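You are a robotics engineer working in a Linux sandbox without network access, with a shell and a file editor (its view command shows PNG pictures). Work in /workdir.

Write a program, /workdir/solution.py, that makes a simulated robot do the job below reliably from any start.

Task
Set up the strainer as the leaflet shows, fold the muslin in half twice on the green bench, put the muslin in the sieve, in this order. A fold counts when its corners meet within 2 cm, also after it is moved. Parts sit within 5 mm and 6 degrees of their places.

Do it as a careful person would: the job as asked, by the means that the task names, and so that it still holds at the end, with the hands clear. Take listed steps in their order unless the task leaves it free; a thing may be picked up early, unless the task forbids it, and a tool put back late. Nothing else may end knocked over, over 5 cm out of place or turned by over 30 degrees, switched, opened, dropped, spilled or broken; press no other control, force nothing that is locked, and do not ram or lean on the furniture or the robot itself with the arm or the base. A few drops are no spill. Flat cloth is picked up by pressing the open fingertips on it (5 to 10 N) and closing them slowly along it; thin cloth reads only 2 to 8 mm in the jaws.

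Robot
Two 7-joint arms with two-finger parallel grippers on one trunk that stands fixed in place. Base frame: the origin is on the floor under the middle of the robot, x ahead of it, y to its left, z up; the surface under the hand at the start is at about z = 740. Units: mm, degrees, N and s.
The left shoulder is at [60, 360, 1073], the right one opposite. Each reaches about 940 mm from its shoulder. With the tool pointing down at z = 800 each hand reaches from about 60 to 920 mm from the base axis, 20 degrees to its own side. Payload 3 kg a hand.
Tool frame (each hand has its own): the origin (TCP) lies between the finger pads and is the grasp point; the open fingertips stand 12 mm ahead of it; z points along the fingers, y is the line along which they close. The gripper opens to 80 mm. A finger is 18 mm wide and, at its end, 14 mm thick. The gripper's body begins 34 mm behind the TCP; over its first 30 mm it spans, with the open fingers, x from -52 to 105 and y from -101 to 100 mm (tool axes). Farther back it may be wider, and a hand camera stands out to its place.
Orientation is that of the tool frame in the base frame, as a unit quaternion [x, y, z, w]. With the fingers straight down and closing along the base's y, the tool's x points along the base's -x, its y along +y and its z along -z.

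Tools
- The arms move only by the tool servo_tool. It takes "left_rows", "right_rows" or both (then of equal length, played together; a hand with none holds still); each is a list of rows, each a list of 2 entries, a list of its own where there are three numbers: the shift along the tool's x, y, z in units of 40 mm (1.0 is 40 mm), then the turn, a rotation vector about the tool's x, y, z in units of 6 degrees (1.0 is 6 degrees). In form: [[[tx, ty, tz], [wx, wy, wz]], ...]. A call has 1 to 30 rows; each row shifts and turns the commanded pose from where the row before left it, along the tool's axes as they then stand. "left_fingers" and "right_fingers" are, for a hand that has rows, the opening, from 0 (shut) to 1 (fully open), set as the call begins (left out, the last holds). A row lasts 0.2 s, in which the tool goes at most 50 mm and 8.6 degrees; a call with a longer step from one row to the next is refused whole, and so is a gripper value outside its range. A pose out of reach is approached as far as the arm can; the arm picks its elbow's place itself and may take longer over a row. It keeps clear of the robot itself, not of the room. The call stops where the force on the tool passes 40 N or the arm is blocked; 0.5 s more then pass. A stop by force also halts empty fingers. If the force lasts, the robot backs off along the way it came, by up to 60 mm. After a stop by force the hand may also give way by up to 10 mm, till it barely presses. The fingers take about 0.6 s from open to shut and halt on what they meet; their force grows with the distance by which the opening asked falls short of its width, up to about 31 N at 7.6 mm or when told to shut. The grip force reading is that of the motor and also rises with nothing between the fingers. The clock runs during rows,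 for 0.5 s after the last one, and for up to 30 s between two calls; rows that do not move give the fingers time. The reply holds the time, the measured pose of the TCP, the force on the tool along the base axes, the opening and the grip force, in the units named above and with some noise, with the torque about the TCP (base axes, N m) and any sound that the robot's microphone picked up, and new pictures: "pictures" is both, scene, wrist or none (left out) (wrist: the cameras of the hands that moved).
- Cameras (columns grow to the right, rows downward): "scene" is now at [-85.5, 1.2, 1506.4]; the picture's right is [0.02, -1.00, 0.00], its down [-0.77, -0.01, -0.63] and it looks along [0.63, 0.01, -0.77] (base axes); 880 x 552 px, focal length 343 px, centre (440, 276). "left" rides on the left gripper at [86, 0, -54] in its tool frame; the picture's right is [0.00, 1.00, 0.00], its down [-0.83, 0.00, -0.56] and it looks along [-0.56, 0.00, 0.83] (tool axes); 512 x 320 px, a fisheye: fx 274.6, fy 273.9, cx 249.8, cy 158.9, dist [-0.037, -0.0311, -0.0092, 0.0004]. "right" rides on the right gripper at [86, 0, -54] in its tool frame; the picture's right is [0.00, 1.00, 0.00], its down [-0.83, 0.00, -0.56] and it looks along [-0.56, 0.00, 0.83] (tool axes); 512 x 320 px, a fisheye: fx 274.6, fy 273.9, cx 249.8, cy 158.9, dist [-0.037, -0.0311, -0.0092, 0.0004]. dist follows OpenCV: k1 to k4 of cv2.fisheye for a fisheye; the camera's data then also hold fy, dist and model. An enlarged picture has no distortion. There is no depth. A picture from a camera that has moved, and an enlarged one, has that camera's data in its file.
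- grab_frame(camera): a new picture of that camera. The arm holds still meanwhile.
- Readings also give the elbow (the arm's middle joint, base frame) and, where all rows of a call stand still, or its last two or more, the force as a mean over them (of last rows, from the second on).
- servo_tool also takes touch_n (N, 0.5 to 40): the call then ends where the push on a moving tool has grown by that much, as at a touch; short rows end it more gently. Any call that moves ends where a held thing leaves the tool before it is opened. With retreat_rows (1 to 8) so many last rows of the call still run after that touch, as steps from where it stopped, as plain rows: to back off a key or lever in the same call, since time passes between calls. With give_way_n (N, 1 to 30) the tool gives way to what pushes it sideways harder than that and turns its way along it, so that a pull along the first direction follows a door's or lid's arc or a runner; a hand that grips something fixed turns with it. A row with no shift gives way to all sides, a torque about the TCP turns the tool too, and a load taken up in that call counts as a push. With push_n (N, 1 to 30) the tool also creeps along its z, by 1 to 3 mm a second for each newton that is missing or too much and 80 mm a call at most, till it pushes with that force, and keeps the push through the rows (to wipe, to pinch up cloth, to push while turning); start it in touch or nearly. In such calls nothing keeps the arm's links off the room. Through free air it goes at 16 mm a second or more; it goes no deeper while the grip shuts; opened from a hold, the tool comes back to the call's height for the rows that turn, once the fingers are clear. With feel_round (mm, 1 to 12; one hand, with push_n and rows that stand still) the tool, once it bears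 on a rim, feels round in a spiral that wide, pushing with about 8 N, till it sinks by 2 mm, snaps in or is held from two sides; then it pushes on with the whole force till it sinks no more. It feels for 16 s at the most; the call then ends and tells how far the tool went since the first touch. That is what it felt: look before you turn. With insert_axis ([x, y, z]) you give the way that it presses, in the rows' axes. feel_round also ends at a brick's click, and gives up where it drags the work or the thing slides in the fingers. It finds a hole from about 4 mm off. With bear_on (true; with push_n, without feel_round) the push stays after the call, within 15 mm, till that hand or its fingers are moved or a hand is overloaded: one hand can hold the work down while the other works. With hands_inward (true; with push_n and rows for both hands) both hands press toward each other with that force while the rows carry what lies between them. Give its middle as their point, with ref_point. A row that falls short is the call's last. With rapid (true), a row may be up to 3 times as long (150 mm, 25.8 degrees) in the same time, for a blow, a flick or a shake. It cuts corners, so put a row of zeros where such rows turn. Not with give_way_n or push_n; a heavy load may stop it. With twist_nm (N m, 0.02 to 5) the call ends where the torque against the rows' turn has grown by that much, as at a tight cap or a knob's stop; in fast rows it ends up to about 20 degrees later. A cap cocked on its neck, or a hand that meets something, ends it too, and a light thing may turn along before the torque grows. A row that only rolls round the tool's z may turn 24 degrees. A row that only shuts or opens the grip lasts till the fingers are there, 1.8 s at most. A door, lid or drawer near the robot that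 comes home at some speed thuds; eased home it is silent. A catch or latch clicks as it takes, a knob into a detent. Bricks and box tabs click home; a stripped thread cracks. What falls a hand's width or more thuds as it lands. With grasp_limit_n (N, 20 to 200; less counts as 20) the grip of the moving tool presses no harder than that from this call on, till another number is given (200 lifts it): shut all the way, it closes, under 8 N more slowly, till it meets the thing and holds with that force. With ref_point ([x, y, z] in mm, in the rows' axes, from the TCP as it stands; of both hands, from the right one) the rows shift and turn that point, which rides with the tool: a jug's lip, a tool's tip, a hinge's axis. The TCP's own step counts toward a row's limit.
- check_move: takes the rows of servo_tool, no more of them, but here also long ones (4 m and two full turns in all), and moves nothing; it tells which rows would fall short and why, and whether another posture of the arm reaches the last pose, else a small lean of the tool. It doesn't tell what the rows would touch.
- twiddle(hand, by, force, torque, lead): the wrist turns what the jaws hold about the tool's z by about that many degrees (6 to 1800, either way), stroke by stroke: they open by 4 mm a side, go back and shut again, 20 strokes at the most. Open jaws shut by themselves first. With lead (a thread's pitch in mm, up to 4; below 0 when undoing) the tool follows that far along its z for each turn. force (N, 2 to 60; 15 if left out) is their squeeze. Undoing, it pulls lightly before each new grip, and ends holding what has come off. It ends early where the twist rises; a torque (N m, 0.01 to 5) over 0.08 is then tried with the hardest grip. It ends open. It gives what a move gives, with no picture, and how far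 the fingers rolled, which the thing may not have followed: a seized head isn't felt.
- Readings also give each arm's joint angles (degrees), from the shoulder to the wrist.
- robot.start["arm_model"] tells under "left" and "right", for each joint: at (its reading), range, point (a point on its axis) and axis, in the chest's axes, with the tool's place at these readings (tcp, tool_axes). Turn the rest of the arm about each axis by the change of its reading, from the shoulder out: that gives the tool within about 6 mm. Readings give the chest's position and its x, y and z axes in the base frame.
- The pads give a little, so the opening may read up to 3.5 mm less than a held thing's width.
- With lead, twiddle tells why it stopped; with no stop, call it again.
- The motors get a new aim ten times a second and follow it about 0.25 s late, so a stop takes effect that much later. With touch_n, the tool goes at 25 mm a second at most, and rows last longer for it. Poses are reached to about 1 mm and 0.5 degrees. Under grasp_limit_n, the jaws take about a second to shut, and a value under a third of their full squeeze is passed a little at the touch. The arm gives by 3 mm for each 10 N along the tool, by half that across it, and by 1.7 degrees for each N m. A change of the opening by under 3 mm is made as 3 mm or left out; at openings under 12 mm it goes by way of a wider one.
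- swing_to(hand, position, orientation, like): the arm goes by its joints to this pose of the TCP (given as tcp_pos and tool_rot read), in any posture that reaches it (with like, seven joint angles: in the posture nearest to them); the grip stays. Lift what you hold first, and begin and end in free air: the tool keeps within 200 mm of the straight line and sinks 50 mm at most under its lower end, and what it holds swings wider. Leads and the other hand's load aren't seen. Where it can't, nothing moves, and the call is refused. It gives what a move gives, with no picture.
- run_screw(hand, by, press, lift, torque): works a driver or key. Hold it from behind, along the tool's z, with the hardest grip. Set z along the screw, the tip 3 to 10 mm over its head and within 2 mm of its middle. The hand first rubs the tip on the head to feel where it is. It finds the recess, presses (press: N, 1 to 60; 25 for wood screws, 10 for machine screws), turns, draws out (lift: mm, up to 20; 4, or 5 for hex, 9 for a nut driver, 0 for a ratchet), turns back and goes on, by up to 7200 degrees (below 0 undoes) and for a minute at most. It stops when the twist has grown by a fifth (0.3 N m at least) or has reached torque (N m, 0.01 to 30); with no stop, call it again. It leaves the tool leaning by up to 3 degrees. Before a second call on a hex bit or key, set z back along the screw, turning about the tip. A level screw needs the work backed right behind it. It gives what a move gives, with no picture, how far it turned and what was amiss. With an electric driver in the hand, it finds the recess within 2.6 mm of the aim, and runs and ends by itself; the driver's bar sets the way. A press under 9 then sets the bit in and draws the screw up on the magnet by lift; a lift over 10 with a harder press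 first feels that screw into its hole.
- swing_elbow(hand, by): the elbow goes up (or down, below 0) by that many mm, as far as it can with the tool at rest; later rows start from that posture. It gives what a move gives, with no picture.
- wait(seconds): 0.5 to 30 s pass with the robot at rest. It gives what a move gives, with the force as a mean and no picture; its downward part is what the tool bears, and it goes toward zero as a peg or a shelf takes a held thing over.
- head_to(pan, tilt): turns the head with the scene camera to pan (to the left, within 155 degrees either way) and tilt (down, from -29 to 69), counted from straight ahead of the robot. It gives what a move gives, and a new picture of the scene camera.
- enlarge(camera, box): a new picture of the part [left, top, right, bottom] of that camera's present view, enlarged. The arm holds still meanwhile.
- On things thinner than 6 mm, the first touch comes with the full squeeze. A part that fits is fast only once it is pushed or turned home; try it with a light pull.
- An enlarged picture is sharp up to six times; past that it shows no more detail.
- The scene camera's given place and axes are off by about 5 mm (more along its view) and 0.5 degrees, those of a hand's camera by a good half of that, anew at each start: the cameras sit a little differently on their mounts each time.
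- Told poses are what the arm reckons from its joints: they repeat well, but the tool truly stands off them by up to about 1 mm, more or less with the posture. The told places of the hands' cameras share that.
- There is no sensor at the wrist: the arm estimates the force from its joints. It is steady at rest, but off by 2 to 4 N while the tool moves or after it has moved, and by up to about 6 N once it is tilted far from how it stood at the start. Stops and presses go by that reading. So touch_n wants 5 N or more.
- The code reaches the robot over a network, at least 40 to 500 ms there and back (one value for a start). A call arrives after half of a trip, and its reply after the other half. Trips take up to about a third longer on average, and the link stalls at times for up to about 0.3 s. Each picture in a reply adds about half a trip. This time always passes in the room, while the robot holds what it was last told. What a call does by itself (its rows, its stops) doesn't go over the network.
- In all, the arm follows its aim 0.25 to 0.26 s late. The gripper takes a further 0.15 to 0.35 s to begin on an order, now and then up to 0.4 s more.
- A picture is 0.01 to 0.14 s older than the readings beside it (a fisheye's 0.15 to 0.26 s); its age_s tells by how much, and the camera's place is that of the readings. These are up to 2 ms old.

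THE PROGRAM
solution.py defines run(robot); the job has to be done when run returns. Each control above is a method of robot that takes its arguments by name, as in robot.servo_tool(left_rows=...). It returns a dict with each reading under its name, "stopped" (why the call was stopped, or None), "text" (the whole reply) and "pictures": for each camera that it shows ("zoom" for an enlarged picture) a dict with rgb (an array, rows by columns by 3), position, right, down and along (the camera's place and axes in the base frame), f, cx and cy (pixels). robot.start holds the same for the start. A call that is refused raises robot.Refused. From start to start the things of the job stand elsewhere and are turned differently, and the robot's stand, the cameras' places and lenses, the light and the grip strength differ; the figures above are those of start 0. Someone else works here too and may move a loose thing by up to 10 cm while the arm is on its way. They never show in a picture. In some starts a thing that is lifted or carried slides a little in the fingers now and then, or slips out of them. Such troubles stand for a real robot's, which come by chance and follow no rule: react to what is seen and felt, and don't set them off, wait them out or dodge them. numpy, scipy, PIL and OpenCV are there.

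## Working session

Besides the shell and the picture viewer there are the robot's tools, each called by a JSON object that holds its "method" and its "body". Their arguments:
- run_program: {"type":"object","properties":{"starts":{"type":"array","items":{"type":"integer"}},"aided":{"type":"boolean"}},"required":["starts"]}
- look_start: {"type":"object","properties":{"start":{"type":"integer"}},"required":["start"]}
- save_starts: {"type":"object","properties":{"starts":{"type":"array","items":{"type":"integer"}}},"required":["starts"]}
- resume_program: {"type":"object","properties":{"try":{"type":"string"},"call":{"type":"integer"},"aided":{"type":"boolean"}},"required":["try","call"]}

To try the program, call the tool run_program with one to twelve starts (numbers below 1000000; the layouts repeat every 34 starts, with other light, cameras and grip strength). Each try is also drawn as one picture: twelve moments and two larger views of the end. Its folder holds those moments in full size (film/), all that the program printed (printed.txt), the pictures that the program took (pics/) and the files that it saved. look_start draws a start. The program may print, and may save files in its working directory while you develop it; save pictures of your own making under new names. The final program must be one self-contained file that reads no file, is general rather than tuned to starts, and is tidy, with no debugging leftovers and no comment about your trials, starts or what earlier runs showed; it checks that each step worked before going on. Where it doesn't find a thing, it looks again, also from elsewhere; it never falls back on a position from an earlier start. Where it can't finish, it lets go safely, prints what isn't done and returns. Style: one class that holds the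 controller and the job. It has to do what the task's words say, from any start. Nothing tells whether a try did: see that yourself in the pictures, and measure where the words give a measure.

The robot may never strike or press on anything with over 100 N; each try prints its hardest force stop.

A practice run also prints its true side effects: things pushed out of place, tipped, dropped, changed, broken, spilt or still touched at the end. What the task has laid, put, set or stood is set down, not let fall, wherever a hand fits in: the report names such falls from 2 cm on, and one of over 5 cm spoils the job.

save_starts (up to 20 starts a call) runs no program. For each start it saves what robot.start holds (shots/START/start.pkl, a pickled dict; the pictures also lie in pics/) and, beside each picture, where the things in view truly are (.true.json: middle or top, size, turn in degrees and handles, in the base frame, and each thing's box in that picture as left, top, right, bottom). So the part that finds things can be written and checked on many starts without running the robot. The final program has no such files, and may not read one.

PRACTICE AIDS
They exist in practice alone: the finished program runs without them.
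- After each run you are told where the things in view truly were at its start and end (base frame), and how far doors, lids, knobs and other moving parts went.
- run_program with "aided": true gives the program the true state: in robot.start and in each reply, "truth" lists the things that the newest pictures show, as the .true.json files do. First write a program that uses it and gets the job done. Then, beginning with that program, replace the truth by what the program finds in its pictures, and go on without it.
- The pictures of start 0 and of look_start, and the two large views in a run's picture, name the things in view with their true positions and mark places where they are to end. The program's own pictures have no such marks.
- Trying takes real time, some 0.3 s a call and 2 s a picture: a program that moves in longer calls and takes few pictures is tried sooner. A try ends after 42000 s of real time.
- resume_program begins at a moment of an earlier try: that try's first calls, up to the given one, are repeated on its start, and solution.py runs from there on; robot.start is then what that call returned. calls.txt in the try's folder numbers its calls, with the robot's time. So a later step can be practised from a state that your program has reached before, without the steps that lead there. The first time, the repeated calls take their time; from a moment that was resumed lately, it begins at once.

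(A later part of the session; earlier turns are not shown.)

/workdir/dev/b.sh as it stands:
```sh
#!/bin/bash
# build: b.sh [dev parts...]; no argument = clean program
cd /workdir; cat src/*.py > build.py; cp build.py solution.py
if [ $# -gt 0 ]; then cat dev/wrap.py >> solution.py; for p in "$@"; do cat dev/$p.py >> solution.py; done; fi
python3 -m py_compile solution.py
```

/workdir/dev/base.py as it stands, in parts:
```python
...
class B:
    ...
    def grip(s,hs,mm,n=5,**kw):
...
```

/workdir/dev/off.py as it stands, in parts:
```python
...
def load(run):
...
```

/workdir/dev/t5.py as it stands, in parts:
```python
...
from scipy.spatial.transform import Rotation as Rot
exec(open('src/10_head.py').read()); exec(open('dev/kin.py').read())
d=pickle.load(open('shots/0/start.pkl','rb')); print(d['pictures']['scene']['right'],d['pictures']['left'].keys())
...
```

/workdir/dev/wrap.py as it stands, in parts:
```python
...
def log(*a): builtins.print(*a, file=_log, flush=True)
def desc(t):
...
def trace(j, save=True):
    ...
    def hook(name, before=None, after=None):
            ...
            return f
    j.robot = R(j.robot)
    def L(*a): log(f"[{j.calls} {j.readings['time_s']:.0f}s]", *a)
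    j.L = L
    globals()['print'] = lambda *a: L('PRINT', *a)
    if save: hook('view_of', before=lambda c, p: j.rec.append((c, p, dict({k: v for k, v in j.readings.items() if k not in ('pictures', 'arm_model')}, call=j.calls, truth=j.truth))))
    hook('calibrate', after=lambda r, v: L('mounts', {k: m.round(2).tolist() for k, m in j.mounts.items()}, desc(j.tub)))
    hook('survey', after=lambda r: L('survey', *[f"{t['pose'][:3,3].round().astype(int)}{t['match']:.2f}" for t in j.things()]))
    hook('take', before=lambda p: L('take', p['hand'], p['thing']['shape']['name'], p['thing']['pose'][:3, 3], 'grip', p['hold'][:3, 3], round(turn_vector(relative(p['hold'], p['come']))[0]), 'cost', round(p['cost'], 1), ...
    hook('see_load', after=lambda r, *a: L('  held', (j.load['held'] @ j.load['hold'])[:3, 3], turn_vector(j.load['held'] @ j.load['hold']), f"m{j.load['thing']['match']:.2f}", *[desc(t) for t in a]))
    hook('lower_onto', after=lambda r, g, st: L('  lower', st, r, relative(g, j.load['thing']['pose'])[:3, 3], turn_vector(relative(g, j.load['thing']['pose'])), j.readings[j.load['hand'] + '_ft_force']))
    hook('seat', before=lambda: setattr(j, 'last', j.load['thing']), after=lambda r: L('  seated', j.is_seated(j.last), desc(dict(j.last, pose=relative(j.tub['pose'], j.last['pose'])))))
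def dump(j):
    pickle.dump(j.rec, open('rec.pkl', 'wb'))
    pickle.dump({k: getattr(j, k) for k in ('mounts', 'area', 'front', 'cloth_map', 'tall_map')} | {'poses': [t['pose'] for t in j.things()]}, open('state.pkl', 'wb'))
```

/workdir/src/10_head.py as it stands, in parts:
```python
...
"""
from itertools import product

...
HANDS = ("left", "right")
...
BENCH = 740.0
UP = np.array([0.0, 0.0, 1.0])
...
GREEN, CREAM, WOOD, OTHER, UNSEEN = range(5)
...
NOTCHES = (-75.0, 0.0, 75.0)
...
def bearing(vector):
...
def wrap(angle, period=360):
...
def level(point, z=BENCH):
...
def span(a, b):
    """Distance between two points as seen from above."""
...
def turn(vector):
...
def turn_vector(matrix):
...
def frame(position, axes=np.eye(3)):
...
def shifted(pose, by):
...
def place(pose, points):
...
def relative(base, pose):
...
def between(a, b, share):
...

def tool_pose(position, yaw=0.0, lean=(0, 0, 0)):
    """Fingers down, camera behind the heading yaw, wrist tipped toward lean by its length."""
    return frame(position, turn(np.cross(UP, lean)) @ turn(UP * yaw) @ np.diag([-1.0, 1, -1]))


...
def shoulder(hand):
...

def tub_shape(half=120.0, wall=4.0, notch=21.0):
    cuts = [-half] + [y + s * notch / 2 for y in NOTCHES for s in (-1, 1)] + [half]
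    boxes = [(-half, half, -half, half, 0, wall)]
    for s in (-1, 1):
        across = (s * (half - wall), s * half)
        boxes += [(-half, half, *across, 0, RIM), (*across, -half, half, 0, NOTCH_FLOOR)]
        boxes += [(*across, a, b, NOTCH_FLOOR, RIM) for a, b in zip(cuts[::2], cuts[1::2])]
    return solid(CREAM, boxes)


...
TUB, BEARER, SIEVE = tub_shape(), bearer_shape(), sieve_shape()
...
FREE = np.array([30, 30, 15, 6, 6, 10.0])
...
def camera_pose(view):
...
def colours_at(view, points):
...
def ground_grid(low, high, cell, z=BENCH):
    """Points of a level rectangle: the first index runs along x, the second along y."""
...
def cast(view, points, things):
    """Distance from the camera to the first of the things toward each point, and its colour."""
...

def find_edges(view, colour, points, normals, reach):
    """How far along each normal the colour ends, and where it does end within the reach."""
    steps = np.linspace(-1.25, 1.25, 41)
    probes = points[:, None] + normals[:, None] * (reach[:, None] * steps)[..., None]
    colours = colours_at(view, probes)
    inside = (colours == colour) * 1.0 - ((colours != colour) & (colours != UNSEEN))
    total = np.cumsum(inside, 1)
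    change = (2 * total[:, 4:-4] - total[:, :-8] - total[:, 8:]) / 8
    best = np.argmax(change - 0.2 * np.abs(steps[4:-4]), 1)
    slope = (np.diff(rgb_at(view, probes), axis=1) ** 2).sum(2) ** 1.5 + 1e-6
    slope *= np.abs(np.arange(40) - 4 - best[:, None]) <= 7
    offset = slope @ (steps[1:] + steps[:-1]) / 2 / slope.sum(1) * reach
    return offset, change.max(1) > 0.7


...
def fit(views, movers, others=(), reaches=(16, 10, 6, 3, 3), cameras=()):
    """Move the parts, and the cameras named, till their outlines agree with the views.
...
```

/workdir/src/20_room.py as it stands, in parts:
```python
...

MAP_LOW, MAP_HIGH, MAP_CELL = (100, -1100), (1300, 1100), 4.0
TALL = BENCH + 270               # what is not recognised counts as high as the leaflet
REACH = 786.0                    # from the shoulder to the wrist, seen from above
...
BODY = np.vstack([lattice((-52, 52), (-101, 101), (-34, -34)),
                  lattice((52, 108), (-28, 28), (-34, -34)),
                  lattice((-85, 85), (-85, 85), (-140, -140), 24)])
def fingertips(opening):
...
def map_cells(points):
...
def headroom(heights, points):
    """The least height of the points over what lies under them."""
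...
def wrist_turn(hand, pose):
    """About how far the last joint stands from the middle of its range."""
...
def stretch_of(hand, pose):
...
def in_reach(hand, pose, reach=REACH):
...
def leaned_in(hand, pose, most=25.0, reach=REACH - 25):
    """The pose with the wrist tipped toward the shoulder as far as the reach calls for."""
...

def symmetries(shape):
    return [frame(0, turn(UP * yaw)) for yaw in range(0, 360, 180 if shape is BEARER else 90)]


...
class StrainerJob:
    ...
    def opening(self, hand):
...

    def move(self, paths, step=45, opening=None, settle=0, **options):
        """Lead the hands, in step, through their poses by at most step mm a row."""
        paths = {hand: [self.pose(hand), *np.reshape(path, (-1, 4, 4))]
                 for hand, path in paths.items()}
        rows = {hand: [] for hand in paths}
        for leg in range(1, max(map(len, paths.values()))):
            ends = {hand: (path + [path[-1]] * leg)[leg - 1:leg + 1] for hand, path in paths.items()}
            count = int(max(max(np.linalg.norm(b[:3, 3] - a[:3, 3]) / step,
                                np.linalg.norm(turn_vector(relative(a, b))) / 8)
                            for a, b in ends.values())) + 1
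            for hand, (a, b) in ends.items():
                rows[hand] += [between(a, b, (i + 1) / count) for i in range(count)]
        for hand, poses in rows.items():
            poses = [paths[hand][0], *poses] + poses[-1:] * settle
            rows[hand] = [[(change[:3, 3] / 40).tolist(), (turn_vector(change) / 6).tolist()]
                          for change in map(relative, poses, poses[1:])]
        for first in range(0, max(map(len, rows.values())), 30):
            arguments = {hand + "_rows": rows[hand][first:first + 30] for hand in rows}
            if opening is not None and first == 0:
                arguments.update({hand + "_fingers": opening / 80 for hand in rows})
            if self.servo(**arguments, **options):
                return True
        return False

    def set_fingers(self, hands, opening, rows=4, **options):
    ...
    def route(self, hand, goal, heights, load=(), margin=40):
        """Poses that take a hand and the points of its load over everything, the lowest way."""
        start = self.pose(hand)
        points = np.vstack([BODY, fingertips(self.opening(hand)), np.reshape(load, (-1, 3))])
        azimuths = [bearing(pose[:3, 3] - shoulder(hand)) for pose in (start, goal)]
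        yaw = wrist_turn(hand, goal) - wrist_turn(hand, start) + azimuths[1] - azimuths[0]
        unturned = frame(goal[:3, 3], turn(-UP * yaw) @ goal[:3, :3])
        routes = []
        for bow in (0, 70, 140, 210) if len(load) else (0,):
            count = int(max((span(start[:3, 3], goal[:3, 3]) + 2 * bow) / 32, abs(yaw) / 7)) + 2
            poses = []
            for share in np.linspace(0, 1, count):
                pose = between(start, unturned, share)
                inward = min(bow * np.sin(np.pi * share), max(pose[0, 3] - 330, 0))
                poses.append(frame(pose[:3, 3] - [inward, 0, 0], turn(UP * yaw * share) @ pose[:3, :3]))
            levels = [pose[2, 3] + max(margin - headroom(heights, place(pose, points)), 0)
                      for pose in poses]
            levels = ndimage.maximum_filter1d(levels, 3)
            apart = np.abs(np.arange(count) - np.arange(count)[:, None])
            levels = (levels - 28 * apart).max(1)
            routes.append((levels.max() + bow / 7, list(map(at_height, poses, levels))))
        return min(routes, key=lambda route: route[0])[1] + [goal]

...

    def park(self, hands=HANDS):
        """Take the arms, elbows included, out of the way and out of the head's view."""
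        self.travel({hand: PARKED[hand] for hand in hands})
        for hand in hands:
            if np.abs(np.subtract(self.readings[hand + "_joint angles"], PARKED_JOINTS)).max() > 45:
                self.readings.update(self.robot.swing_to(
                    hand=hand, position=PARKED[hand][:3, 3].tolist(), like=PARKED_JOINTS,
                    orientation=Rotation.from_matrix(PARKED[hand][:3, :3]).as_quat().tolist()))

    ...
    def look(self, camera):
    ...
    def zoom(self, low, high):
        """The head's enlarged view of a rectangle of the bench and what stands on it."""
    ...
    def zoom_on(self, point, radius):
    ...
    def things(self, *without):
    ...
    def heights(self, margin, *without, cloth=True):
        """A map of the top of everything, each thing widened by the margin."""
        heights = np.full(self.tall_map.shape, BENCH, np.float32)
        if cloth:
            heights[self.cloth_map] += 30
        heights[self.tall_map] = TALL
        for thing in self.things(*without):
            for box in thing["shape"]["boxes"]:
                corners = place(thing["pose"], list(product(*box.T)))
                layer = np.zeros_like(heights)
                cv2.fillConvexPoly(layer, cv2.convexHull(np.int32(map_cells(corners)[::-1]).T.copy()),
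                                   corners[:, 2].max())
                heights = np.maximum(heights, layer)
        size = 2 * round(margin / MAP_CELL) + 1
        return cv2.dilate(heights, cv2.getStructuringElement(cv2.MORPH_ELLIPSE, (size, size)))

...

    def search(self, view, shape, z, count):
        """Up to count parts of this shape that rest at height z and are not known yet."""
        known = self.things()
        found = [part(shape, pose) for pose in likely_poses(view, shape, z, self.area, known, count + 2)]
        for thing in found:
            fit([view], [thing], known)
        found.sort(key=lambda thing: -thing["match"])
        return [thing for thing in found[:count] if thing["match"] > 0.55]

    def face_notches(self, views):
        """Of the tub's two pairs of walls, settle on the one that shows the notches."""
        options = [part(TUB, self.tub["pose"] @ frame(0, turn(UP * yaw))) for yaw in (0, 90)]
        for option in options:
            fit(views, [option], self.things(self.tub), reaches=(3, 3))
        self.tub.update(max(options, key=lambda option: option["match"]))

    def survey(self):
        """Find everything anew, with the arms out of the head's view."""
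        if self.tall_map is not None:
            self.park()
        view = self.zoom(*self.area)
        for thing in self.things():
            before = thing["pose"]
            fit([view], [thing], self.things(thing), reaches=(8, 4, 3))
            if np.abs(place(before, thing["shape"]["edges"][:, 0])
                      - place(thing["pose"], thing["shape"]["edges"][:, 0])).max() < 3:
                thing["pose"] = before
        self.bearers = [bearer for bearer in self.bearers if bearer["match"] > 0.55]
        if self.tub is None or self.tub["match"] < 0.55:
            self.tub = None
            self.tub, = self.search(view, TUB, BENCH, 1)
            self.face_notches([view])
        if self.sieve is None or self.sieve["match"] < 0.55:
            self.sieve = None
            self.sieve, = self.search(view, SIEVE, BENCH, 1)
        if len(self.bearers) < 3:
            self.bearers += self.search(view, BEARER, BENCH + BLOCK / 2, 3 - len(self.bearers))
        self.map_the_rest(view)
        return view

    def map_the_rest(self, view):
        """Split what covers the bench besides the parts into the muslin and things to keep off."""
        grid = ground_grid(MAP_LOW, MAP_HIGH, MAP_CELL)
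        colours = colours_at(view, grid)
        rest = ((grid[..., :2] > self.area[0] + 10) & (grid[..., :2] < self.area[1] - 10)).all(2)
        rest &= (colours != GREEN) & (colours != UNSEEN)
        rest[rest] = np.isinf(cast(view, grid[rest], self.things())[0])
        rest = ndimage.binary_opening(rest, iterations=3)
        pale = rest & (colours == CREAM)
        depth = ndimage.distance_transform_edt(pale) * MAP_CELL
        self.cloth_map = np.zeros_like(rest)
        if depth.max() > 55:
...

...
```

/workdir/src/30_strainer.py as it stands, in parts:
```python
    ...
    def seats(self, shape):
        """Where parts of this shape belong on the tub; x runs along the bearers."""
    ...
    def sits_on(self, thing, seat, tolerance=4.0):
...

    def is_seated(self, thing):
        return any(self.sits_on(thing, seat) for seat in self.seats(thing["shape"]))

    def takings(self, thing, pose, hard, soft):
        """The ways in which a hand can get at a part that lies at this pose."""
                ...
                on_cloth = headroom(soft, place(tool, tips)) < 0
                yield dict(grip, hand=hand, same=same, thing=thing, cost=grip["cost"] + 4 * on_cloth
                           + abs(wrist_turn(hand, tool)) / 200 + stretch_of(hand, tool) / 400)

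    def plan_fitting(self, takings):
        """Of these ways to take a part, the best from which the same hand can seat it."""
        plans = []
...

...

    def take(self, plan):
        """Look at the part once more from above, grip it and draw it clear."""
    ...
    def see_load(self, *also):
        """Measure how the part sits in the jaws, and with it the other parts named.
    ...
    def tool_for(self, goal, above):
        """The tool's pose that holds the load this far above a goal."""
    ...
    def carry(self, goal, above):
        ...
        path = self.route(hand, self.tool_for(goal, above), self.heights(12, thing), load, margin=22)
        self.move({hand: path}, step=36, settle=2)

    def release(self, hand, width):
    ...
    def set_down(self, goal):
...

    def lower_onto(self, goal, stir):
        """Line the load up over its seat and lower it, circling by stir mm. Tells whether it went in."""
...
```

```bash
cd /workdir && python3 - <<'E'
s=open('src/10_head.py').read()
s=s.replace("notch=21.0","notch=20.0")
s=s.replace('''def find_edges(''','''def filled(view, thing, others):
    """The share of the thing's visible surface that shows its colour."""
    edges = thing["shape"]["edges"]
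    points = place(thing["pose"], edges[:, 0] - 4 * (edges[:, 1] + edges[:, 2]))
    in_front = cast(view, points, others)[0] > np.linalg.norm(points - camera_pose(view)[:3, 3], axis=1)
    colours = colours_at(view, points)[in_front]
    return ((colours == thing["shape"]["colour"]).sum() + 5) / ((colours != UNSEEN).sum() + 5)


def find_edges(''')
s=s.replace('''def tool_pose(''','''def rows_through(poses):
    return [[(change[:3, 3] / 40).tolist(), (turn_vector(change) / 6).tolist()]
            for change in map(relative, poses, poses[1:])]


def tool_pose(''')
open('src/10_head.py','w').write(s)
s=open('src/20_room.py').read()
s=s.replace("(100, -1100), (1300, 1100)","(0, -1100), (1300, 1100)")
s=s.replace('''        for hand, poses in rows.items():
            poses = [paths[hand][0], *poses] + poses[-1:] * settle
            rows[hand] = [[(change[:3, 3] / 40).tolist(), (turn_vector(change) / 6).tolist()]
                          for change in map(relative, poses, poses[1:])]
''','''        rows = {hand: rows_through([paths[hand][0], *poses] + poses[-1:] * settle)
                for hand, poses in rows.items()}
''')
s=s.replace('''        start = self.pose(hand)
        points = np.vstack([BODY, fingertips(self.opening(hand)), np.reshape(load, (-1, 3))])
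        azimuths = [bearing(pose[:3, 3] - shoulder(hand)) for pose in (start, goal)]
        yaw = wrist_turn(hand, goal) - wrist_turn(hand, start) + azimuths[1] - azimuths[0]
        unturned = frame(goal[:3, 3], turn(-UP * yaw) @ goal[:3, :3])
        routes = []
        for bow in (0, 70, 140, 210) if len(load) else (0,):
            count = int(max((span(start[:3, 3], goal[:3, 3]) + 2 * bow) / 32, abs(yaw) / 7)) + 2
            poses = []
            for share in np.linspace(0, 1, count):
                pose = between(start, unturned, share)
                inward = min(bow * np.sin(np.pi * share), max(pose[0, 3] - 330, 0))
                poses.append(frame(pose[:3, 3] - [inward, 0, 0], turn(UP * yaw * share) @ pose[:3, :3]))
''','''        points = np.vstack([BODY, fingertips(self.opening(hand)), np.reshape(load, (-1, 3))])
        routes = []
        for bow in (0, -70, 70, 140, 210) if len(load) else (0,):
            poses = sweep(hand, self.pose(hand), goal, bow, 32 if len(load) else 37)
''').replace("bow / 7,","abs(bow) / 7,").replace("levels - 28 * apart","levels - 30 * apart").replace("def move(self, paths, step=45,","def move(self, paths, step=49,").replace("relative(a, b))) / 8)","relative(a, b))) / 8.4)")
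s=s.replace('''def symmetries(shape):''','''def sweep(hand, start, goal, bow=0, pace=150):
    """Poses from start to goal, turning the way that the wrist allows, bowed toward the robot."""
    azimuths = [bearing(pose[:3, 3] - shoulder(hand)) for pose in (start, goal)]
    yaw = wrist_turn(hand, goal) - wrist_turn(hand, start) + azimuths[1] - azimuths[0]
    unturned = frame(goal[:3, 3], turn(-UP * yaw) @ goal[:3, :3])
    length = max(np.linalg.norm(goal[:3, 3] - start[:3, 3]) + 2 * abs(bow), 4.6 * abs(yaw))
    poses = []
    for share in np.linspace(0, 1, int(length / pace) + 2):
        pose = between(start, unturned, share)
        inward = min(bow * np.sin(np.pi * share), max(pose[0, 3] - 330, 0))
        poses.append(frame(pose[:3, 3] - [inward, 0, 0], turn(UP * yaw * share) @ pose[:3, :3]))
    return poses


def symmetries(shape):''')
s=s.replace('''    def park(self,''','''    def can_follow(self, hand, poses):
        """Whether the arm could go through these poses from where it is."""
        poses = [self.pose(hand), *poses]
        path = poses[:1] + [pose for a, b in zip(poses, poses[1:]) for pose in sweep(hand, a, b, 0, 220)[1:]]
        return "every row" in self.robot.check_move(**{hand + "_rows": rows_through(path)[:30]})["text"]

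    def park(self,''')
s=s.replace('''        heights[self.tall_map] = TALL
''','''        heights[self.tall_map] = TALL
        for hand in HANDS:
            cv2.circle(heights, np.int32(map_cells(shoulder(hand))[::-1]), int(100 / MAP_CELL), TALL, -1)
''')
a=s.index("    def survey(self):"); b=s.index("    def map_the_rest")
s=s[:a]+'''    def track(self, view, thing):
        """Tells whether a part is still about where it was; keeps the finer pose if it has not moved."""
        before, marks = thing["pose"], thing["shape"]["edges"][:, 0]
        fit([view], [thing], self.things(thing), reaches=(8, 4, 3))
        if thing["match"] < 0.55 or np.abs(place(before, marks) - place(thing["pose"], marks)).max() < 3:
            thing["pose"] = before
        return thing["match"] >= 0.55

    def still_there(self, view, thing):
        if thing.get("seat") is None:
            return self.track(view, thing)
        thing["pose"] = self.tub["pose"] @ thing["seat"]
        return filled(view, thing, self.things(thing)) > 0.7

    def survey(self):
        """Find everything anew, with the arms out of the head's view."""
        if self.tall_map is not None:
            self.park()
        view = self.zoom(*self.area)
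        if self.tub is None or not self.track(view, self.tub):
            found = self.search(view, TUB, BENCH, 1, [])
            if not found:
                raise RuntimeError("the tub is not to be seen")
            former, self.tub = self.tub, found[0]
            self.face_notches([view])
            if former and former["pose"][:3, 0] @ self.tub["pose"][:3, 0] < 0:
                self.tub["pose"] = self.tub["pose"] @ frame(0, turn(UP * 180))
        if self.sieve and not self.still_there(view, self.sieve):
            self.sieve = None
        self.bearers = [bearer for bearer in self.bearers if self.still_there(view, bearer)]
        if self.sieve is None:
            self.sieve = next(iter(self.search(view, SIEVE, SIEVE["rest"], 1, self.things())), None)
        if len(self.bearers) < len(NOTCHES):
            self.bearers += self.search(view, BEARER, BEARER["rest"], len(NOTCHES) - len(self.bearers),
                                        self.things())
        self.map_the_rest(view)
        return view

'''+s[b:]
s=s.replace('''    def search(self, view, shape, z, count):
        """Up to count parts of this shape that rest at height z and are not known yet."""
        known = self.things()
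''','''    def search(self, view, shape, z, count, known):
        """Up to count parts of this shape that rest at height z and are not known yet."""
''')
s=s.replace('''fit(views, [option], self.things(self.tub), reaches=(3, 3))''','''fit(views, [option], reaches=(3, 3))''')
open('src/20_room.py','w').write(s)

s=open('src/30_strainer.py').read()
a=s.index("    def is_seated"); b=s.index("    def takings"); s=s[:a]+s[b:]
a=s.index("    def plan_fitting"); b=s.index("    def take(self")
s=s[:a]+'''    def fittings(self, takings):
        """Of these ways to take a part, those after which the same hand can seat it, best first."""
        plans = []
        for taking in takings:
            hand, shape = taking["hand"], taking["thing"]["shape"]
            if not taking["exact"]:
                continue
            taken = [bearer for bearer in self.bearers if bearer.get("seat") is not None]
            free = [seat for seat in self.seats(shape) if not any(self.sits_on(b, seat, 8) for b in taken)]
            seat = max(free, key=lambda seat: span(seat[:3, 3], (0, 0)))
            for goal in (seat, seat @ frame(0, turn(UP * 180))):
                tool = leaned_in(hand, goal @ taking["hold"], 5, REACH)
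                if in_reach(hand, tool, REACH + 10):
                    cost = (taking["cost"] + abs(wrist_turn(hand, tool)) / 200 + stretch_of(hand, tool) / 200
                            + 20 * self.tall_map[map_cells(place(tool, BODY))].mean() ** 0.3)
                    plans.append(dict(taking, cost=cost, end=tool, seat=relative(self.tub["pose"], goal)))
        return sorted(plans, key=lambda plan: plan["cost"])

    def relays(self, thing):
        """Ways to bring a part to a near free spot from which one hand can seat it."""
        shape, pose = thing["shape"], thing["pose"]
        hard, soft = self.heights(4, thing, cloth=False), self.heights(16, thing)
        roomy = self.heights(16, thing, cloth=False)
        takings = sorted(self.takings(thing, pose, hard, soft), key=lambda taking: taking["cost"])
        points = ground_grid(self.area[0] + 40, self.area[1] - 140, 25, shape["rest"]).reshape(-1, 3)
        points = sorted(points if takings else [], key=lambda point: span(point, pose[:3, 3]))
        for point, yaw in product(points, (90, 0)):
            spot = frame(point, turn(UP * yaw))
            foot = place(spot, shape["underside"])
            if headroom(soft, foot) < -1 or (foot[:, :2] < self.area[0] + 20).any():
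                continue
            if not self.fittings(taking for taking in self.takings(thing, spot, roomy, soft)
                                 if taking["cost"] < 3.5 and in_reach(taking["hand"], taking["tool"], REACH - 20)):
                continue
            plans = []
            for taking, same in product(takings, symmetries(shape)):
                hand, tool = taking["hand"], spot @ same @ taking["hold"]
                if in_reach(hand, tool) and headroom(roomy, place(tool, BODY)) > 3:
                    turned = abs(wrist_turn(hand, tool) - wrist_turn(hand, taking["tool"]))
                    plans.append(dict(taking, cost=taking["cost"] + turned / 100, end=tool, spot=spot @ same))
            yield from sorted(plans, key=lambda plan: plan["cost"])

    def first_feasible(self, plans):
        for plan in islice(plans, 25):
            stations = [shifted(plan[key], UP * z) for key in ("tool", "end") for z in (100, 0, 100)]
            if self.can_follow(plan["hand"], stations[:-1]):
                return plan
        return None

'''+s[b:]
s=s.replace("yield dict(grip, hand=hand, same=same, thing=thing, cost=grip[\"cost\"] + 4 * on_cloth\n                           + abs","yield dict(grip, hand=hand, same=same, thing=thing, tool=tool,\n                           cost=grip[\"cost\"] + 4 * on_cloth + abs")
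a=s.index("    def lower_onto")
s=s[:a]+'''    def lower_onto(self, goal):
        """Line the load up just over its seat and lower it till it touches."""
        hand = self.load["hand"]
        hover = self.tool_for(goal, 22)
        ends = place(self.load["held"], [(-120, 0, 0), (120, 0, 0)])
        for _ in range(3):
            self.move({hand: hover}, step=15)
            if np.abs(place(hover, ends) - place(self.pose(hand), ends))[:, :2].max() < 0.7:
                break
        path = [self.tool_for(goal, z) for z in (18, 15, 12, 11, 10, 9, 8, 7, 6, 4, 2, 0.5, -0.5)]
        if self.move({hand: path}, touch_n=5, settle=1):
            self.set_fingers([hand], 0, rows=1)

    def rub_in(self, goal, size):
        """Slide the load to and fro under a light push, then let it drop home and grip it again."""
        hand, width = self.load["hand"], self.load["thing"]["shape"]["width"]
        off = relative(goal, self.load["thing"]["pose"])
        square = goal @ np.linalg.inv(frame(level(off[:3, 3], 0), turn(UP * bearing(off[:3, 0]))))
        middle = square @ relative(goal, self.pose(hand))
        path = [shifted(middle, goal[:3, :3] @ [0.8 * size * np.sin(phase), size * np.sin(2 * phase), 0])
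                for phase in np.linspace(0, 2 * np.pi, 25)]
        self.move({hand: path}, push_n=5)
        self.set_fingers([hand], width + 4, rows=2)
        self.set_fingers([hand], 0, rows=3)

    def seat(self):
        hand, thing, seat = self.load["hand"], self.load["thing"], self.load["seat"]
        self.carry(self.tub["pose"] @ seat, 45)
        self.see_load(self.tub)
        if self.tub["match"] < 0.4:
            raise RuntimeError("the tub is not where it was seen")
        self.lower_onto(self.tub["pose"] @ seat)
        for size in (2.0, 2.6, 3.4, 4.5):
            self.see_load(self.tub)
            if self.sits_on(thing, self.tub["pose"] @ seat):
                break
            self.rub_in(self.tub["pose"] @ seat, size)
        self.release(hand, thing["shape"]["width"])
        self.confirm_seat(hand, thing, seat)

    def confirm_seat(self, hand, thing, seat):
        """Look from the hand and from the head whether the part that was let go sits on its seat."""
        thing["freedom"] = FREE
        above = self.look(hand)
        fit([above], [self.tub], self.things(self.tub), reaches=(8, 5, 3, 3))
        for other in self.bearers:
            if other.get("seat") is not None:
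                other["pose"] = self.tub["pose"] @ other["seat"]
        fit([above, self.zoom_on(self.tub["pose"][:3, 3], 190)], [thing], self.things(thing))
        if thing["match"] > 0.55 and self.sits_on(thing, self.tub["pose"] @ seat):
            thing["seat"] = seat

    def build_step(self):
        """Make the next move toward the finished strainer. Tells whether it already stands."""
        self.survey()
        if len(self.bearers) < len(NOTCHES) or self.sieve is None:
            raise RuntimeError("a part of the strainer is not to be seen")
        loose = [bearer for bearer in self.bearers if bearer.get("seat") is None] or [self.sieve]
        if self.sieve.get("seat") is not None:
            return True
        takings = [taking for thing in loose for taking in self.takings(
            thing, thing["pose"], self.heights(4, thing, cloth=False), self.heights(16, thing))]
        options = map(self.first_feasible, [self.fittings(takings), *map(self.relays, loose)])
        plan = next(filter(None, options), None)
        if plan is None:
            raise RuntimeError("no hand can get at the next part")
        self.take(plan)
        if "seat" in plan:
            self.seat()
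        else:
            self.set_down(plan["spot"])
        return False
'''
s=s.replace('''        before = thing["pose"]
        fit([self.look(hand)], [thing], self.things(thing))
        if thing["match"] < 0.55 or span(before[:3, 3], thing["pose"][:3, 3]) > 8:
            raise RuntimeError(f"the {shape['name']} is not where it was seen")
        tool = thing["pose"] @ plan["come"]
        self.move({hand: tool @ frame([0, 0, -38])}, opening=shape["width"] + 14, step=30)
''','''        thing["pose"] = self.see_again(hand, thing)
        tool = thing["pose"] @ plan["come"]
        self.move({hand: tool @ frame([0, 0, -38])}, opening=shape["width"] + 14, step=30, settle=1)
        self.see_again(hand, thing)
''').replace('''    def take(self, plan):''','''    def see_again(self, hand, thing):
        """The part's pose as this hand's camera shows it, unless it has been moved meanwhile."""
        seen = dict(thing)
        fit([self.look(hand)], [seen], self.things(thing))
        if seen["match"] < 0.5 or span(seen["pose"][:3, 3], thing["pose"][:3, 3]) > 8:
            raise RuntimeError(f"the {thing['shape']['name']} is not where it was seen")
        return seen["pose"]

    def take(self, plan):''').replace("self.move({hand: path}, step=36, settle=2)","self.move({hand: path}, settle=2)")
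open('src/30_strainer.py','w').write(s)
s=open('src/10_head.py').read().replace("from itertools import product","from itertools import islice, product"); open('src/10_head.py','w').write(s)
s=open('dev/wrap.py').read()
a=s.index("    hook('see_load'"); b=s.index("def dump")
s=s[:a]+'''    def held(r, *a):
        D = j.load['held'] @ j.load['hold']
        if np.abs(D[:3, 3]).max() > 3.5 or np.abs(turn_vector(D)).max() > 3 or j.load['thing']['match'] < .6: L('  held', D[:3, 3], turn_vector(D))
    hook('see_load', after=held)
    hook('rub_in', before=lambda g, s: L('  rub', s, relative(g, j.load['thing']['pose'])[:3, 3], turn_vector(relative(g, j.load['thing']['pose']))))
    hook('confirm_seat', after=lambda r, h, t, s: t.get('seat') is None and L('  NOT seated', desc(dict(t, pose=relative(j.tub['pose'] @ s, t['pose'])))))
    hook('can_follow', after=lambda r, *a: r or L('  infeasible'))
'''+s[b:]
s=s.replace("L('take', p['hand'], p['thing']['shape']['name'], p['thing']['pose'][:3, 3], 'grip', p['hold'][:3, 3], round(turn_vector(relative(p['hold'], p['come']))[0]), 'cost', round(p['cost'], 1), p['spot'][:2, 3] if 'spot' in p else 'seat')","L('take', p['hand'][0], p['thing']['shape']['name'], *p['thing']['pose'][:3, 3].round().astype(int), 'g', int(p['hold'][0, 3]), round(turn_vector(relative(p['hold'], p['come']))[0]), p['spot'][:2, 3] if 'spot' in p else '')")
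open('dev/wrap.py','w').write(s)
E
cat > dev/lg.sh <<'E'
#!/bin/bash
# lg.sh [run prefix] [grep -v pattern]
cd /workdir; p=${1:-$(ls runs | tail -1 | cut -c1-3)}
for d in runs/$p*; do echo "== $d"; grep -Ev "survey|mounts${2:+|$2}" $d/log.txt | uniq -f2 | cut -c1-170; done
E
chmod +x dev/lg.sh; dev/b.sh r2
```

```text
(no output)
```

{"method": "run_program", "body": {"starts": [40,43,47,49,52,54,59,67]}}

```text
start 40: the program ran to its end; ended at 5 s after 3 calls; force stops 0; side effects: none; picture: runs/038_start40/film.png
truly, at the start (base frame, mm): straining tub middle [636.0, -352.0, 777.0], turned 82.0 degrees; wooden bearer middle [385.0, 365.0, 759.0], turned 94.0 degrees; wooden bearer middle [385.0, -21.0, 759.0], turned -96.0 degrees; wooden bearer middle [432.0, -399.0, 759.0], turned 93.0 degrees; sieve middle [568.0, 367.0, 758.0], turned -92.0 degrees; muslin middle [550.0, 25.0, 740.0], its own corners [[362.0, 165.0, 741.0], [409.0, -151.0, 741.0], [729.0, -111.0, 741.0], [678.0, 208.0, 741.0]], 100% lying open; green bench top [670.0, 0.0, 740.0], turned -90.0 degrees; sieve top [568.0, 367.0, 744.0], turned -92.0 degrees; leaflet middle [873.0, 77.0, 873.0], turned -80.0 degrees
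truly, at the end (base frame, mm): straining tub middle [636.0, -352.0, 777.0], turned 82.0 degrees; wooden bearer middle [385.0, 365.0, 759.0], turned 94.0 degrees; wooden bearer middle [385.0, -21.0, 759.0], turned -96.0 degrees; wooden bearer middle [432.0, -399.0, 759.0], turned 93.0 degrees; sieve middle [568.0, 367.0, 758.0], turned -92.0 degrees; muslin middle [550.0, 25.0, 740.0], its own corners [[362.0, 165.0, 741.0], [409.0, -151.0, 741.0], [729.0, -111.0, 741.0], [678.0, 208.0, 741.0]], 100% lying open; green bench top [670.0, 0.0, 740.0], turned -90.0 degrees; sieve top [568.0, 367.0, 744.0], turned -92.0 degrees

start 43: the program ran to its end; ended at 5 s after 3 calls; force stops 0; side effects: none; picture: runs/038_start43/film.png
truly, at the start (base frame, mm): straining tub middle [756.0, -397.0, 777.0], turned 119.0 degrees; wooden bearer middle [452.0, 372.0, 759.0], turned -70.0 degrees; wooden bearer middle [436.0, -8.0, 759.0], turned -96.0 degrees; wooden bearer middle [499.0, -254.0, 759.0], turned -92.0 degrees; sieve middle [667.0, 384.0, 758.0], turned -167.0 degrees; muslin middle [635.0, -10.0, 740.0], its own corners [[459.0, 146.0, 741.0], [479.0, -174.0, 741.0], [802.0, -161.0, 741.0], [781.0, 161.0, 741.0]], 100% lying open; green bench top [720.0, 0.0, 740.0], turned -90.0 degrees; sieve top [667.0, 384.0, 744.0], turned -167.0 degrees
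truly, at the end (base frame, mm): straining tub middle [756.0, -397.0, 777.0], turned 119.0 degrees; wooden bearer middle [452.0, 372.0, 759.0], turned -70.0 degrees; wooden bearer middle [436.0, -8.0, 759.0], turned -96.0 degrees; wooden bearer middle [499.0, -254.0, 759.0], turned -92.0 degrees; sieve middle [667.0, 384.0, 758.0], turned -167.0 degrees; muslin middle [635.0, -10.0, 740.0], its own corners [[459.0, 146.0, 741.0], [479.0, -174.0, 741.0], [802.0, -161.0, 741.0], [781.0, 161.0, 741.0]], 100% lying open; green bench top [720.0, 0.0, 740.0], turned -90.0 degrees; sieve top [667.0, 384.0, 744.0], turned -167.0 degrees

start 47: the program ran to its end; ended at 5 s after 3 calls; force stops 0; side effects: none; picture: runs/038_start47/film.png
truly, at the start (base frame, mm): straining tub middle [679.0, -366.0, 777.0], turned -99.0 degrees; wooden bearer middle [538.0, 134.0, 759.0], turned 180.0 degrees; wooden bearer middle [407.0, -35.0, 759.0], turned -86.0 degrees; wooden bearer middle [478.0, -306.0, 759.0], turned 80.0 degrees; sieve middle [671.0, 310.0, 758.0], turned -18.0 degrees; muslin middle [617.0, -47.0, 750.0], its own corners [[467.0, 48.0, 741.0], [524.0, -186.0, 741.0], [734.0, -143.0, 741.0], [709.0, 102.0, 741.0]], 57% lying open; green bench top [720.0, -50.0, 740.0], turned -90.0 degrees; sieve top [671.0, 310.0, 744.0], turned -18.0 degrees
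truly, at the end (base frame, mm): straining tub middle [679.0, -366.0, 777.0], turned -99.0 degrees; wooden bearer middle [538.0, 134.0, 759.0], turned 180.0 degrees; wooden bearer middle [407.0, -35.0, 759.0], turned -86.0 degrees; wooden bearer middle [478.0, -306.0, 759.0], turned 80.0 degrees; sieve middle [671.0, 310.0, 758.0], turned -18.0 degrees; muslin middle [617.0, -47.0, 750.0], its own corners [[467.0, 48.0, 741.0], [524.0, -186.0, 741.0], [734.0, -143.0, 741.0], [709.0, 102.0, 741.0]], 57% lying open; green bench top [720.0, -50.0, 740.0], turned -90.0 degrees; sieve top [671.0, 310.0, 744.0], turned -18.0 degrees

start 49: the program ran to its end; ended at 5 s after 3 calls; force stops 0; side effects: none; picture: runs/038_start49/film.png
truly, at the start (base frame, mm): straining tub middle [671.0, -527.0, 777.0], turned -173.0 degrees; wooden bearer middle [359.0, 232.0, 759.0], turned 73.0 degrees; wooden bearer middle [317.0, -89.0, 759.0], turned -85.0 degrees; wooden bearer middle [412.0, -539.0, 759.0], turned 56.0 degrees; sieve middle [624.0, 290.0, 758.0], turned -140.0 degrees; muslin middle [517.0, -147.0, 750.0], its own corners [[367.0, -52.0, 741.0], [424.0, -287.0, 741.0], [634.0, -243.0, 741.0], [609.0, 2.0, 741.0]], 57% lying open; green bench top [620.0, -150.0, 740.0], turned -90.0 degrees; sieve top [624.0, 290.0, 744.0], turned -140.0 degrees
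truly, at the end (base frame, mm): straining tub middle [671.0, -527.0, 777.0], turned -173.0 degrees; wooden bearer middle [359.0, 232.0, 759.0], turned 73.0 degrees; wooden bearer middle [317.0, -89.0, 759.0], turned -85.0 degrees; wooden bearer middle [412.0, -539.0, 759.0], turned 56.0 degrees; sieve middle [624.0, 290.0, 758.0], turned -140.0 degrees; muslin middle [517.0, -147.0, 750.0], its own corners [[367.0, -52.0, 741.0], [424.0, -287.0, 741.0], [634.0, -243.0, 741.0], [609.0, 2.0, 741.0]], 57% lying open; green bench top [620.0, -150.0, 740.0], turned -90.0 degrees; sieve top [624.0, 290.0, 744.0], turned -140.0 degrees

start 52: the program ran to its end; ended at 5 s after 3 calls; force stops 0; side effects: none; picture: runs/038_start52/film.png
truly, at the start (base frame, mm): straining tub middle [586.0, -374.0, 777.0], turned 108.0 degrees; wooden bearer middle [333.0, -21.0, 759.0], turned -90.0 degrees; wooden bearer middle [391.0, -56.0, 759.0], turned -89.0 degrees; wooden bearer middle [363.0, -387.0, 759.0], turned -83.0 degrees; sieve middle [597.0, 409.0, 758.0], turned -31.0 degrees; muslin middle [567.0, -47.0, 750.0], its own corners [[417.0, 48.0, 741.0], [474.0, -187.0, 741.0], [684.0, -144.0, 741.0], [659.0, 102.0, 741.0]], 57% lying open; green bench top [670.0, -50.0, 740.0], turned -90.0 degrees; sieve top [597.0, 409.0, 744.0], turned -31.0 degrees; leaflet middle [876.0, -17.0, 873.0], turned -92.0 degrees
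truly, at the end (base frame, mm): straining tub middle [586.0, -374.0, 777.0], turned 108.0 degrees; wooden bearer middle [333.0, -21.0, 759.0], turned -90.0 degrees; wooden bearer middle [391.0, -56.0, 759.0], turned -89.0 degrees; wooden bearer middle [363.0, -387.0, 759.0], turned -83.0 degrees; sieve middle [597.0, 409.0, 758.0], turned -31.0 degrees; muslin middle [567.0, -47.0, 750.0], its own corners [[417.0, 48.0, 741.0], [474.0, -187.0, 741.0], [684.0, -144.0, 741.0], [659.0, 102.0, 741.0]], 57% lying open; green bench top [670.0, -50.0, 740.0], turned -90.0 degrees; sieve top [597.0, 409.0, 744.0], turned -31.0 degrees

start 54: the program ran to its end; ended at 5 s after 3 calls; force stops 0; side effects: none; picture: runs/038_start54/film.png
truly, at the start (base frame, mm): straining tub middle [716.0, -581.0, 777.0], turned 74.0 degrees; wooden bearer middle [539.0, 191.0, 759.0], turned 107.0 degrees; wooden bearer middle [543.0, -153.0, 759.0], turned 90.0 degrees; wooden bearer middle [518.0, -460.0, 759.0], turned -93.0 degrees; sieve middle [778.0, 217.0, 758.0], turned -154.0 degrees; muslin middle [717.0, -147.0, 750.0], its own corners [[567.0, -52.0, 741.0], [624.0, -286.0, 741.0], [834.0, -243.0, 741.0], [809.0, 2.0, 741.0]], 57% lying open; green bench top [820.0, -150.0, 740.0], turned -90.0 degrees; sieve top [778.0, 217.0, 744.0], turned -154.0 degrees
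truly, at the end (base frame, mm): straining tub middle [716.0, -581.0, 777.0], turned 74.0 degrees; wooden bearer middle [539.0, 191.0, 759.0], turned 107.0 degrees; wooden bearer middle [543.0, -153.0, 759.0], turned 90.0 degrees; wooden bearer middle [518.0, -460.0, 759.0], turned -93.0 degrees; sieve middle [778.0, 217.0, 758.0], turned -154.0 degrees; muslin middle [717.0, -147.0, 750.0], its own corners [[567.0, -52.0, 741.0], [624.0, -286.0, 741.0], [834.0, -243.0, 741.0], [809.0, 2.0, 741.0]], 57% lying open; green bench top [820.0, -150.0, 740.0], turned -90.0 degrees; sieve top [778.0, 217.0, 744.0], turned -154.0 degrees

start 59: the program ran to its end; ended at 4 s after 3 calls; force stops 0; side effects: none; picture: runs/038_start59/film.png
truly, at the start (base frame, mm): straining tub middle [541.0, -351.0, 777.0], turned 166.0 degrees; wooden bearer middle [310.0, 322.0, 759.0], turned -90.0 degrees; wooden bearer middle [316.0, -5.0, 759.0], turned -99.0 degrees; wooden bearer middle [329.0, -376.0, 759.0], turned -83.0 degrees; sieve middle [570.0, 354.0, 758.0], turned -76.0 degrees; muslin middle [530.0, -12.0, 741.0], its own corners [[343.0, 101.0, 771.0], [413.0, -206.0, 741.0], [725.0, -125.0, 741.0], [637.0, 185.0, 741.0]], 100% lying open; green bench top [620.0, 0.0, 740.0], turned -90.0 degrees; sieve top [570.0, 354.0, 744.0], turned -76.0 degrees; leaflet middle [850.0, 61.0, 873.0], turned -87.0 degrees
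truly, at the end (base frame, mm): straining tub middle [541.0, -351.0, 777.0], turned 166.0 degrees; wooden bearer middle [310.0, 322.0, 759.0], turned -90.0 degrees; wooden bearer middle [316.0, -5.0, 759.0], turned -99.0 degrees; wooden bearer middle [329.0, -376.0, 759.0], turned -83.0 degrees; sieve middle [570.0, 354.0, 758.0], turned -76.0 degrees; muslin middle [530.0, -12.0, 741.0], its own corners [[343.0, 101.0, 771.0], [413.0, -206.0, 741.0], [725.0, -125.0, 741.0], [637.0, 185.0, 741.0]], 100% lying open; green bench top [620.0, 0.0, 740.0], turned -90.0 degrees; sieve top [570.0, 354.0, 744.0], turned -76.0 degrees

start 67: the program ran to its end; ended at 6 s after 3 calls; force stops 0; side effects: none; picture: runs/038_start67/film.png
truly, at the start (base frame, mm): straining tub middle [746.0, -444.0, 777.0], turned 26.0 degrees; wooden bearer middle [594.0, 197.0, 759.0], turned -86.0 degrees; wooden bearer middle [533.0, -61.0, 759.0], turned 90.0 degrees; wooden bearer middle [551.0, -419.0, 759.0], turned -87.0 degrees; sieve middle [864.0, 338.0, 758.0], turned -107.0 degrees; muslin middle [717.0, -47.0, 750.0], its own corners [[567.0, 48.0, 741.0], [624.0, -186.0, 741.0], [834.0, -143.0, 741.0], [809.0, 102.0, 741.0]], 57% lying open; green bench top [820.0, -50.0, 740.0], turned -90.0 degrees; sieve top [864.0, 338.0, 744.0], turned -107.0 degrees
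truly, at the end (base frame, mm): straining tub middle [746.0, -444.0, 777.0], turned 26.0 degrees; wooden bearer middle [594.0, 197.0, 759.0], turned -86.0 degrees; wooden bearer middle [533.0, -61.0, 759.0], turned 90.0 degrees; wooden bearer middle [551.0, -419.0, 759.0], turned -87.0 degrees; sieve middle [864.0, 338.0, 758.0], turned -107.0 degrees; muslin middle [717.0, -47.0, 750.0], its own corners [[567.0, 48.0, 741.0], [624.0, -186.0, 741.0], [834.0, -143.0, 741.0], [809.0, 102.0, 741.0]], 57% lying open; green bench top [820.0, -50.0, 740.0], turned -90.0 degrees; sieve top [864.0, 338.0, 744.0], turned -107.0 degrees
```

```bash
cd /workdir && dev/lg.sh
```

```text
== runs/038_start40
  File "solution.py", line 560, in route     apart = np.abs(np.arange(count) - np.arange(count)[:, None]) NameError: name 'count' is not defined. Did you mean: 'round'?
== runs/038_start43
  File "solution.py", line 560, in route     apart = np.abs(np.arange(count) - np.arange(count)[:, None]) NameError: name 'count' is not defined. Did you mean: 'round'?
== runs/038_start47
  File "solution.py", line 560, in route     apart = np.abs(np.arange(count) - np.arange(count)[:, None]) NameError: name 'count' is not defined. Did you mean: 'round'?
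== runs/038_start49
  File "solution.py", line 560, in route     apart = np.abs(np.arange(count) - np.arange(count)[:, None]) NameError: name 'count' is not defined. Did you mean: 'round'?
== runs/038_start52
  File "solution.py", line 560, in route     apart = np.abs(np.arange(count) - np.arange(count)[:, None]) NameError: name 'count' is not defined. Did you mean: 'round'?
== runs/038_start54
  File "solution.py", line 560, in route     apart = np.abs(np.arange(count) - np.arange(count)[:, None]) NameError: name 'count' is not defined. Did you mean: 'round'?
== runs/038_start59
  File "solution.py", line 560, in route     apart = np.abs(np.arange(count) - np.arange(count)[:, None]) NameError: name 'count' is not defined. Did you mean: 'round'?
== runs/038_start67
  File "solution.py", line 560, in route     apart = np.abs(np.arange(count) - np.arange(count)[:, None]) NameError: name 'count' is not defined. Did you mean: 'round'?
```

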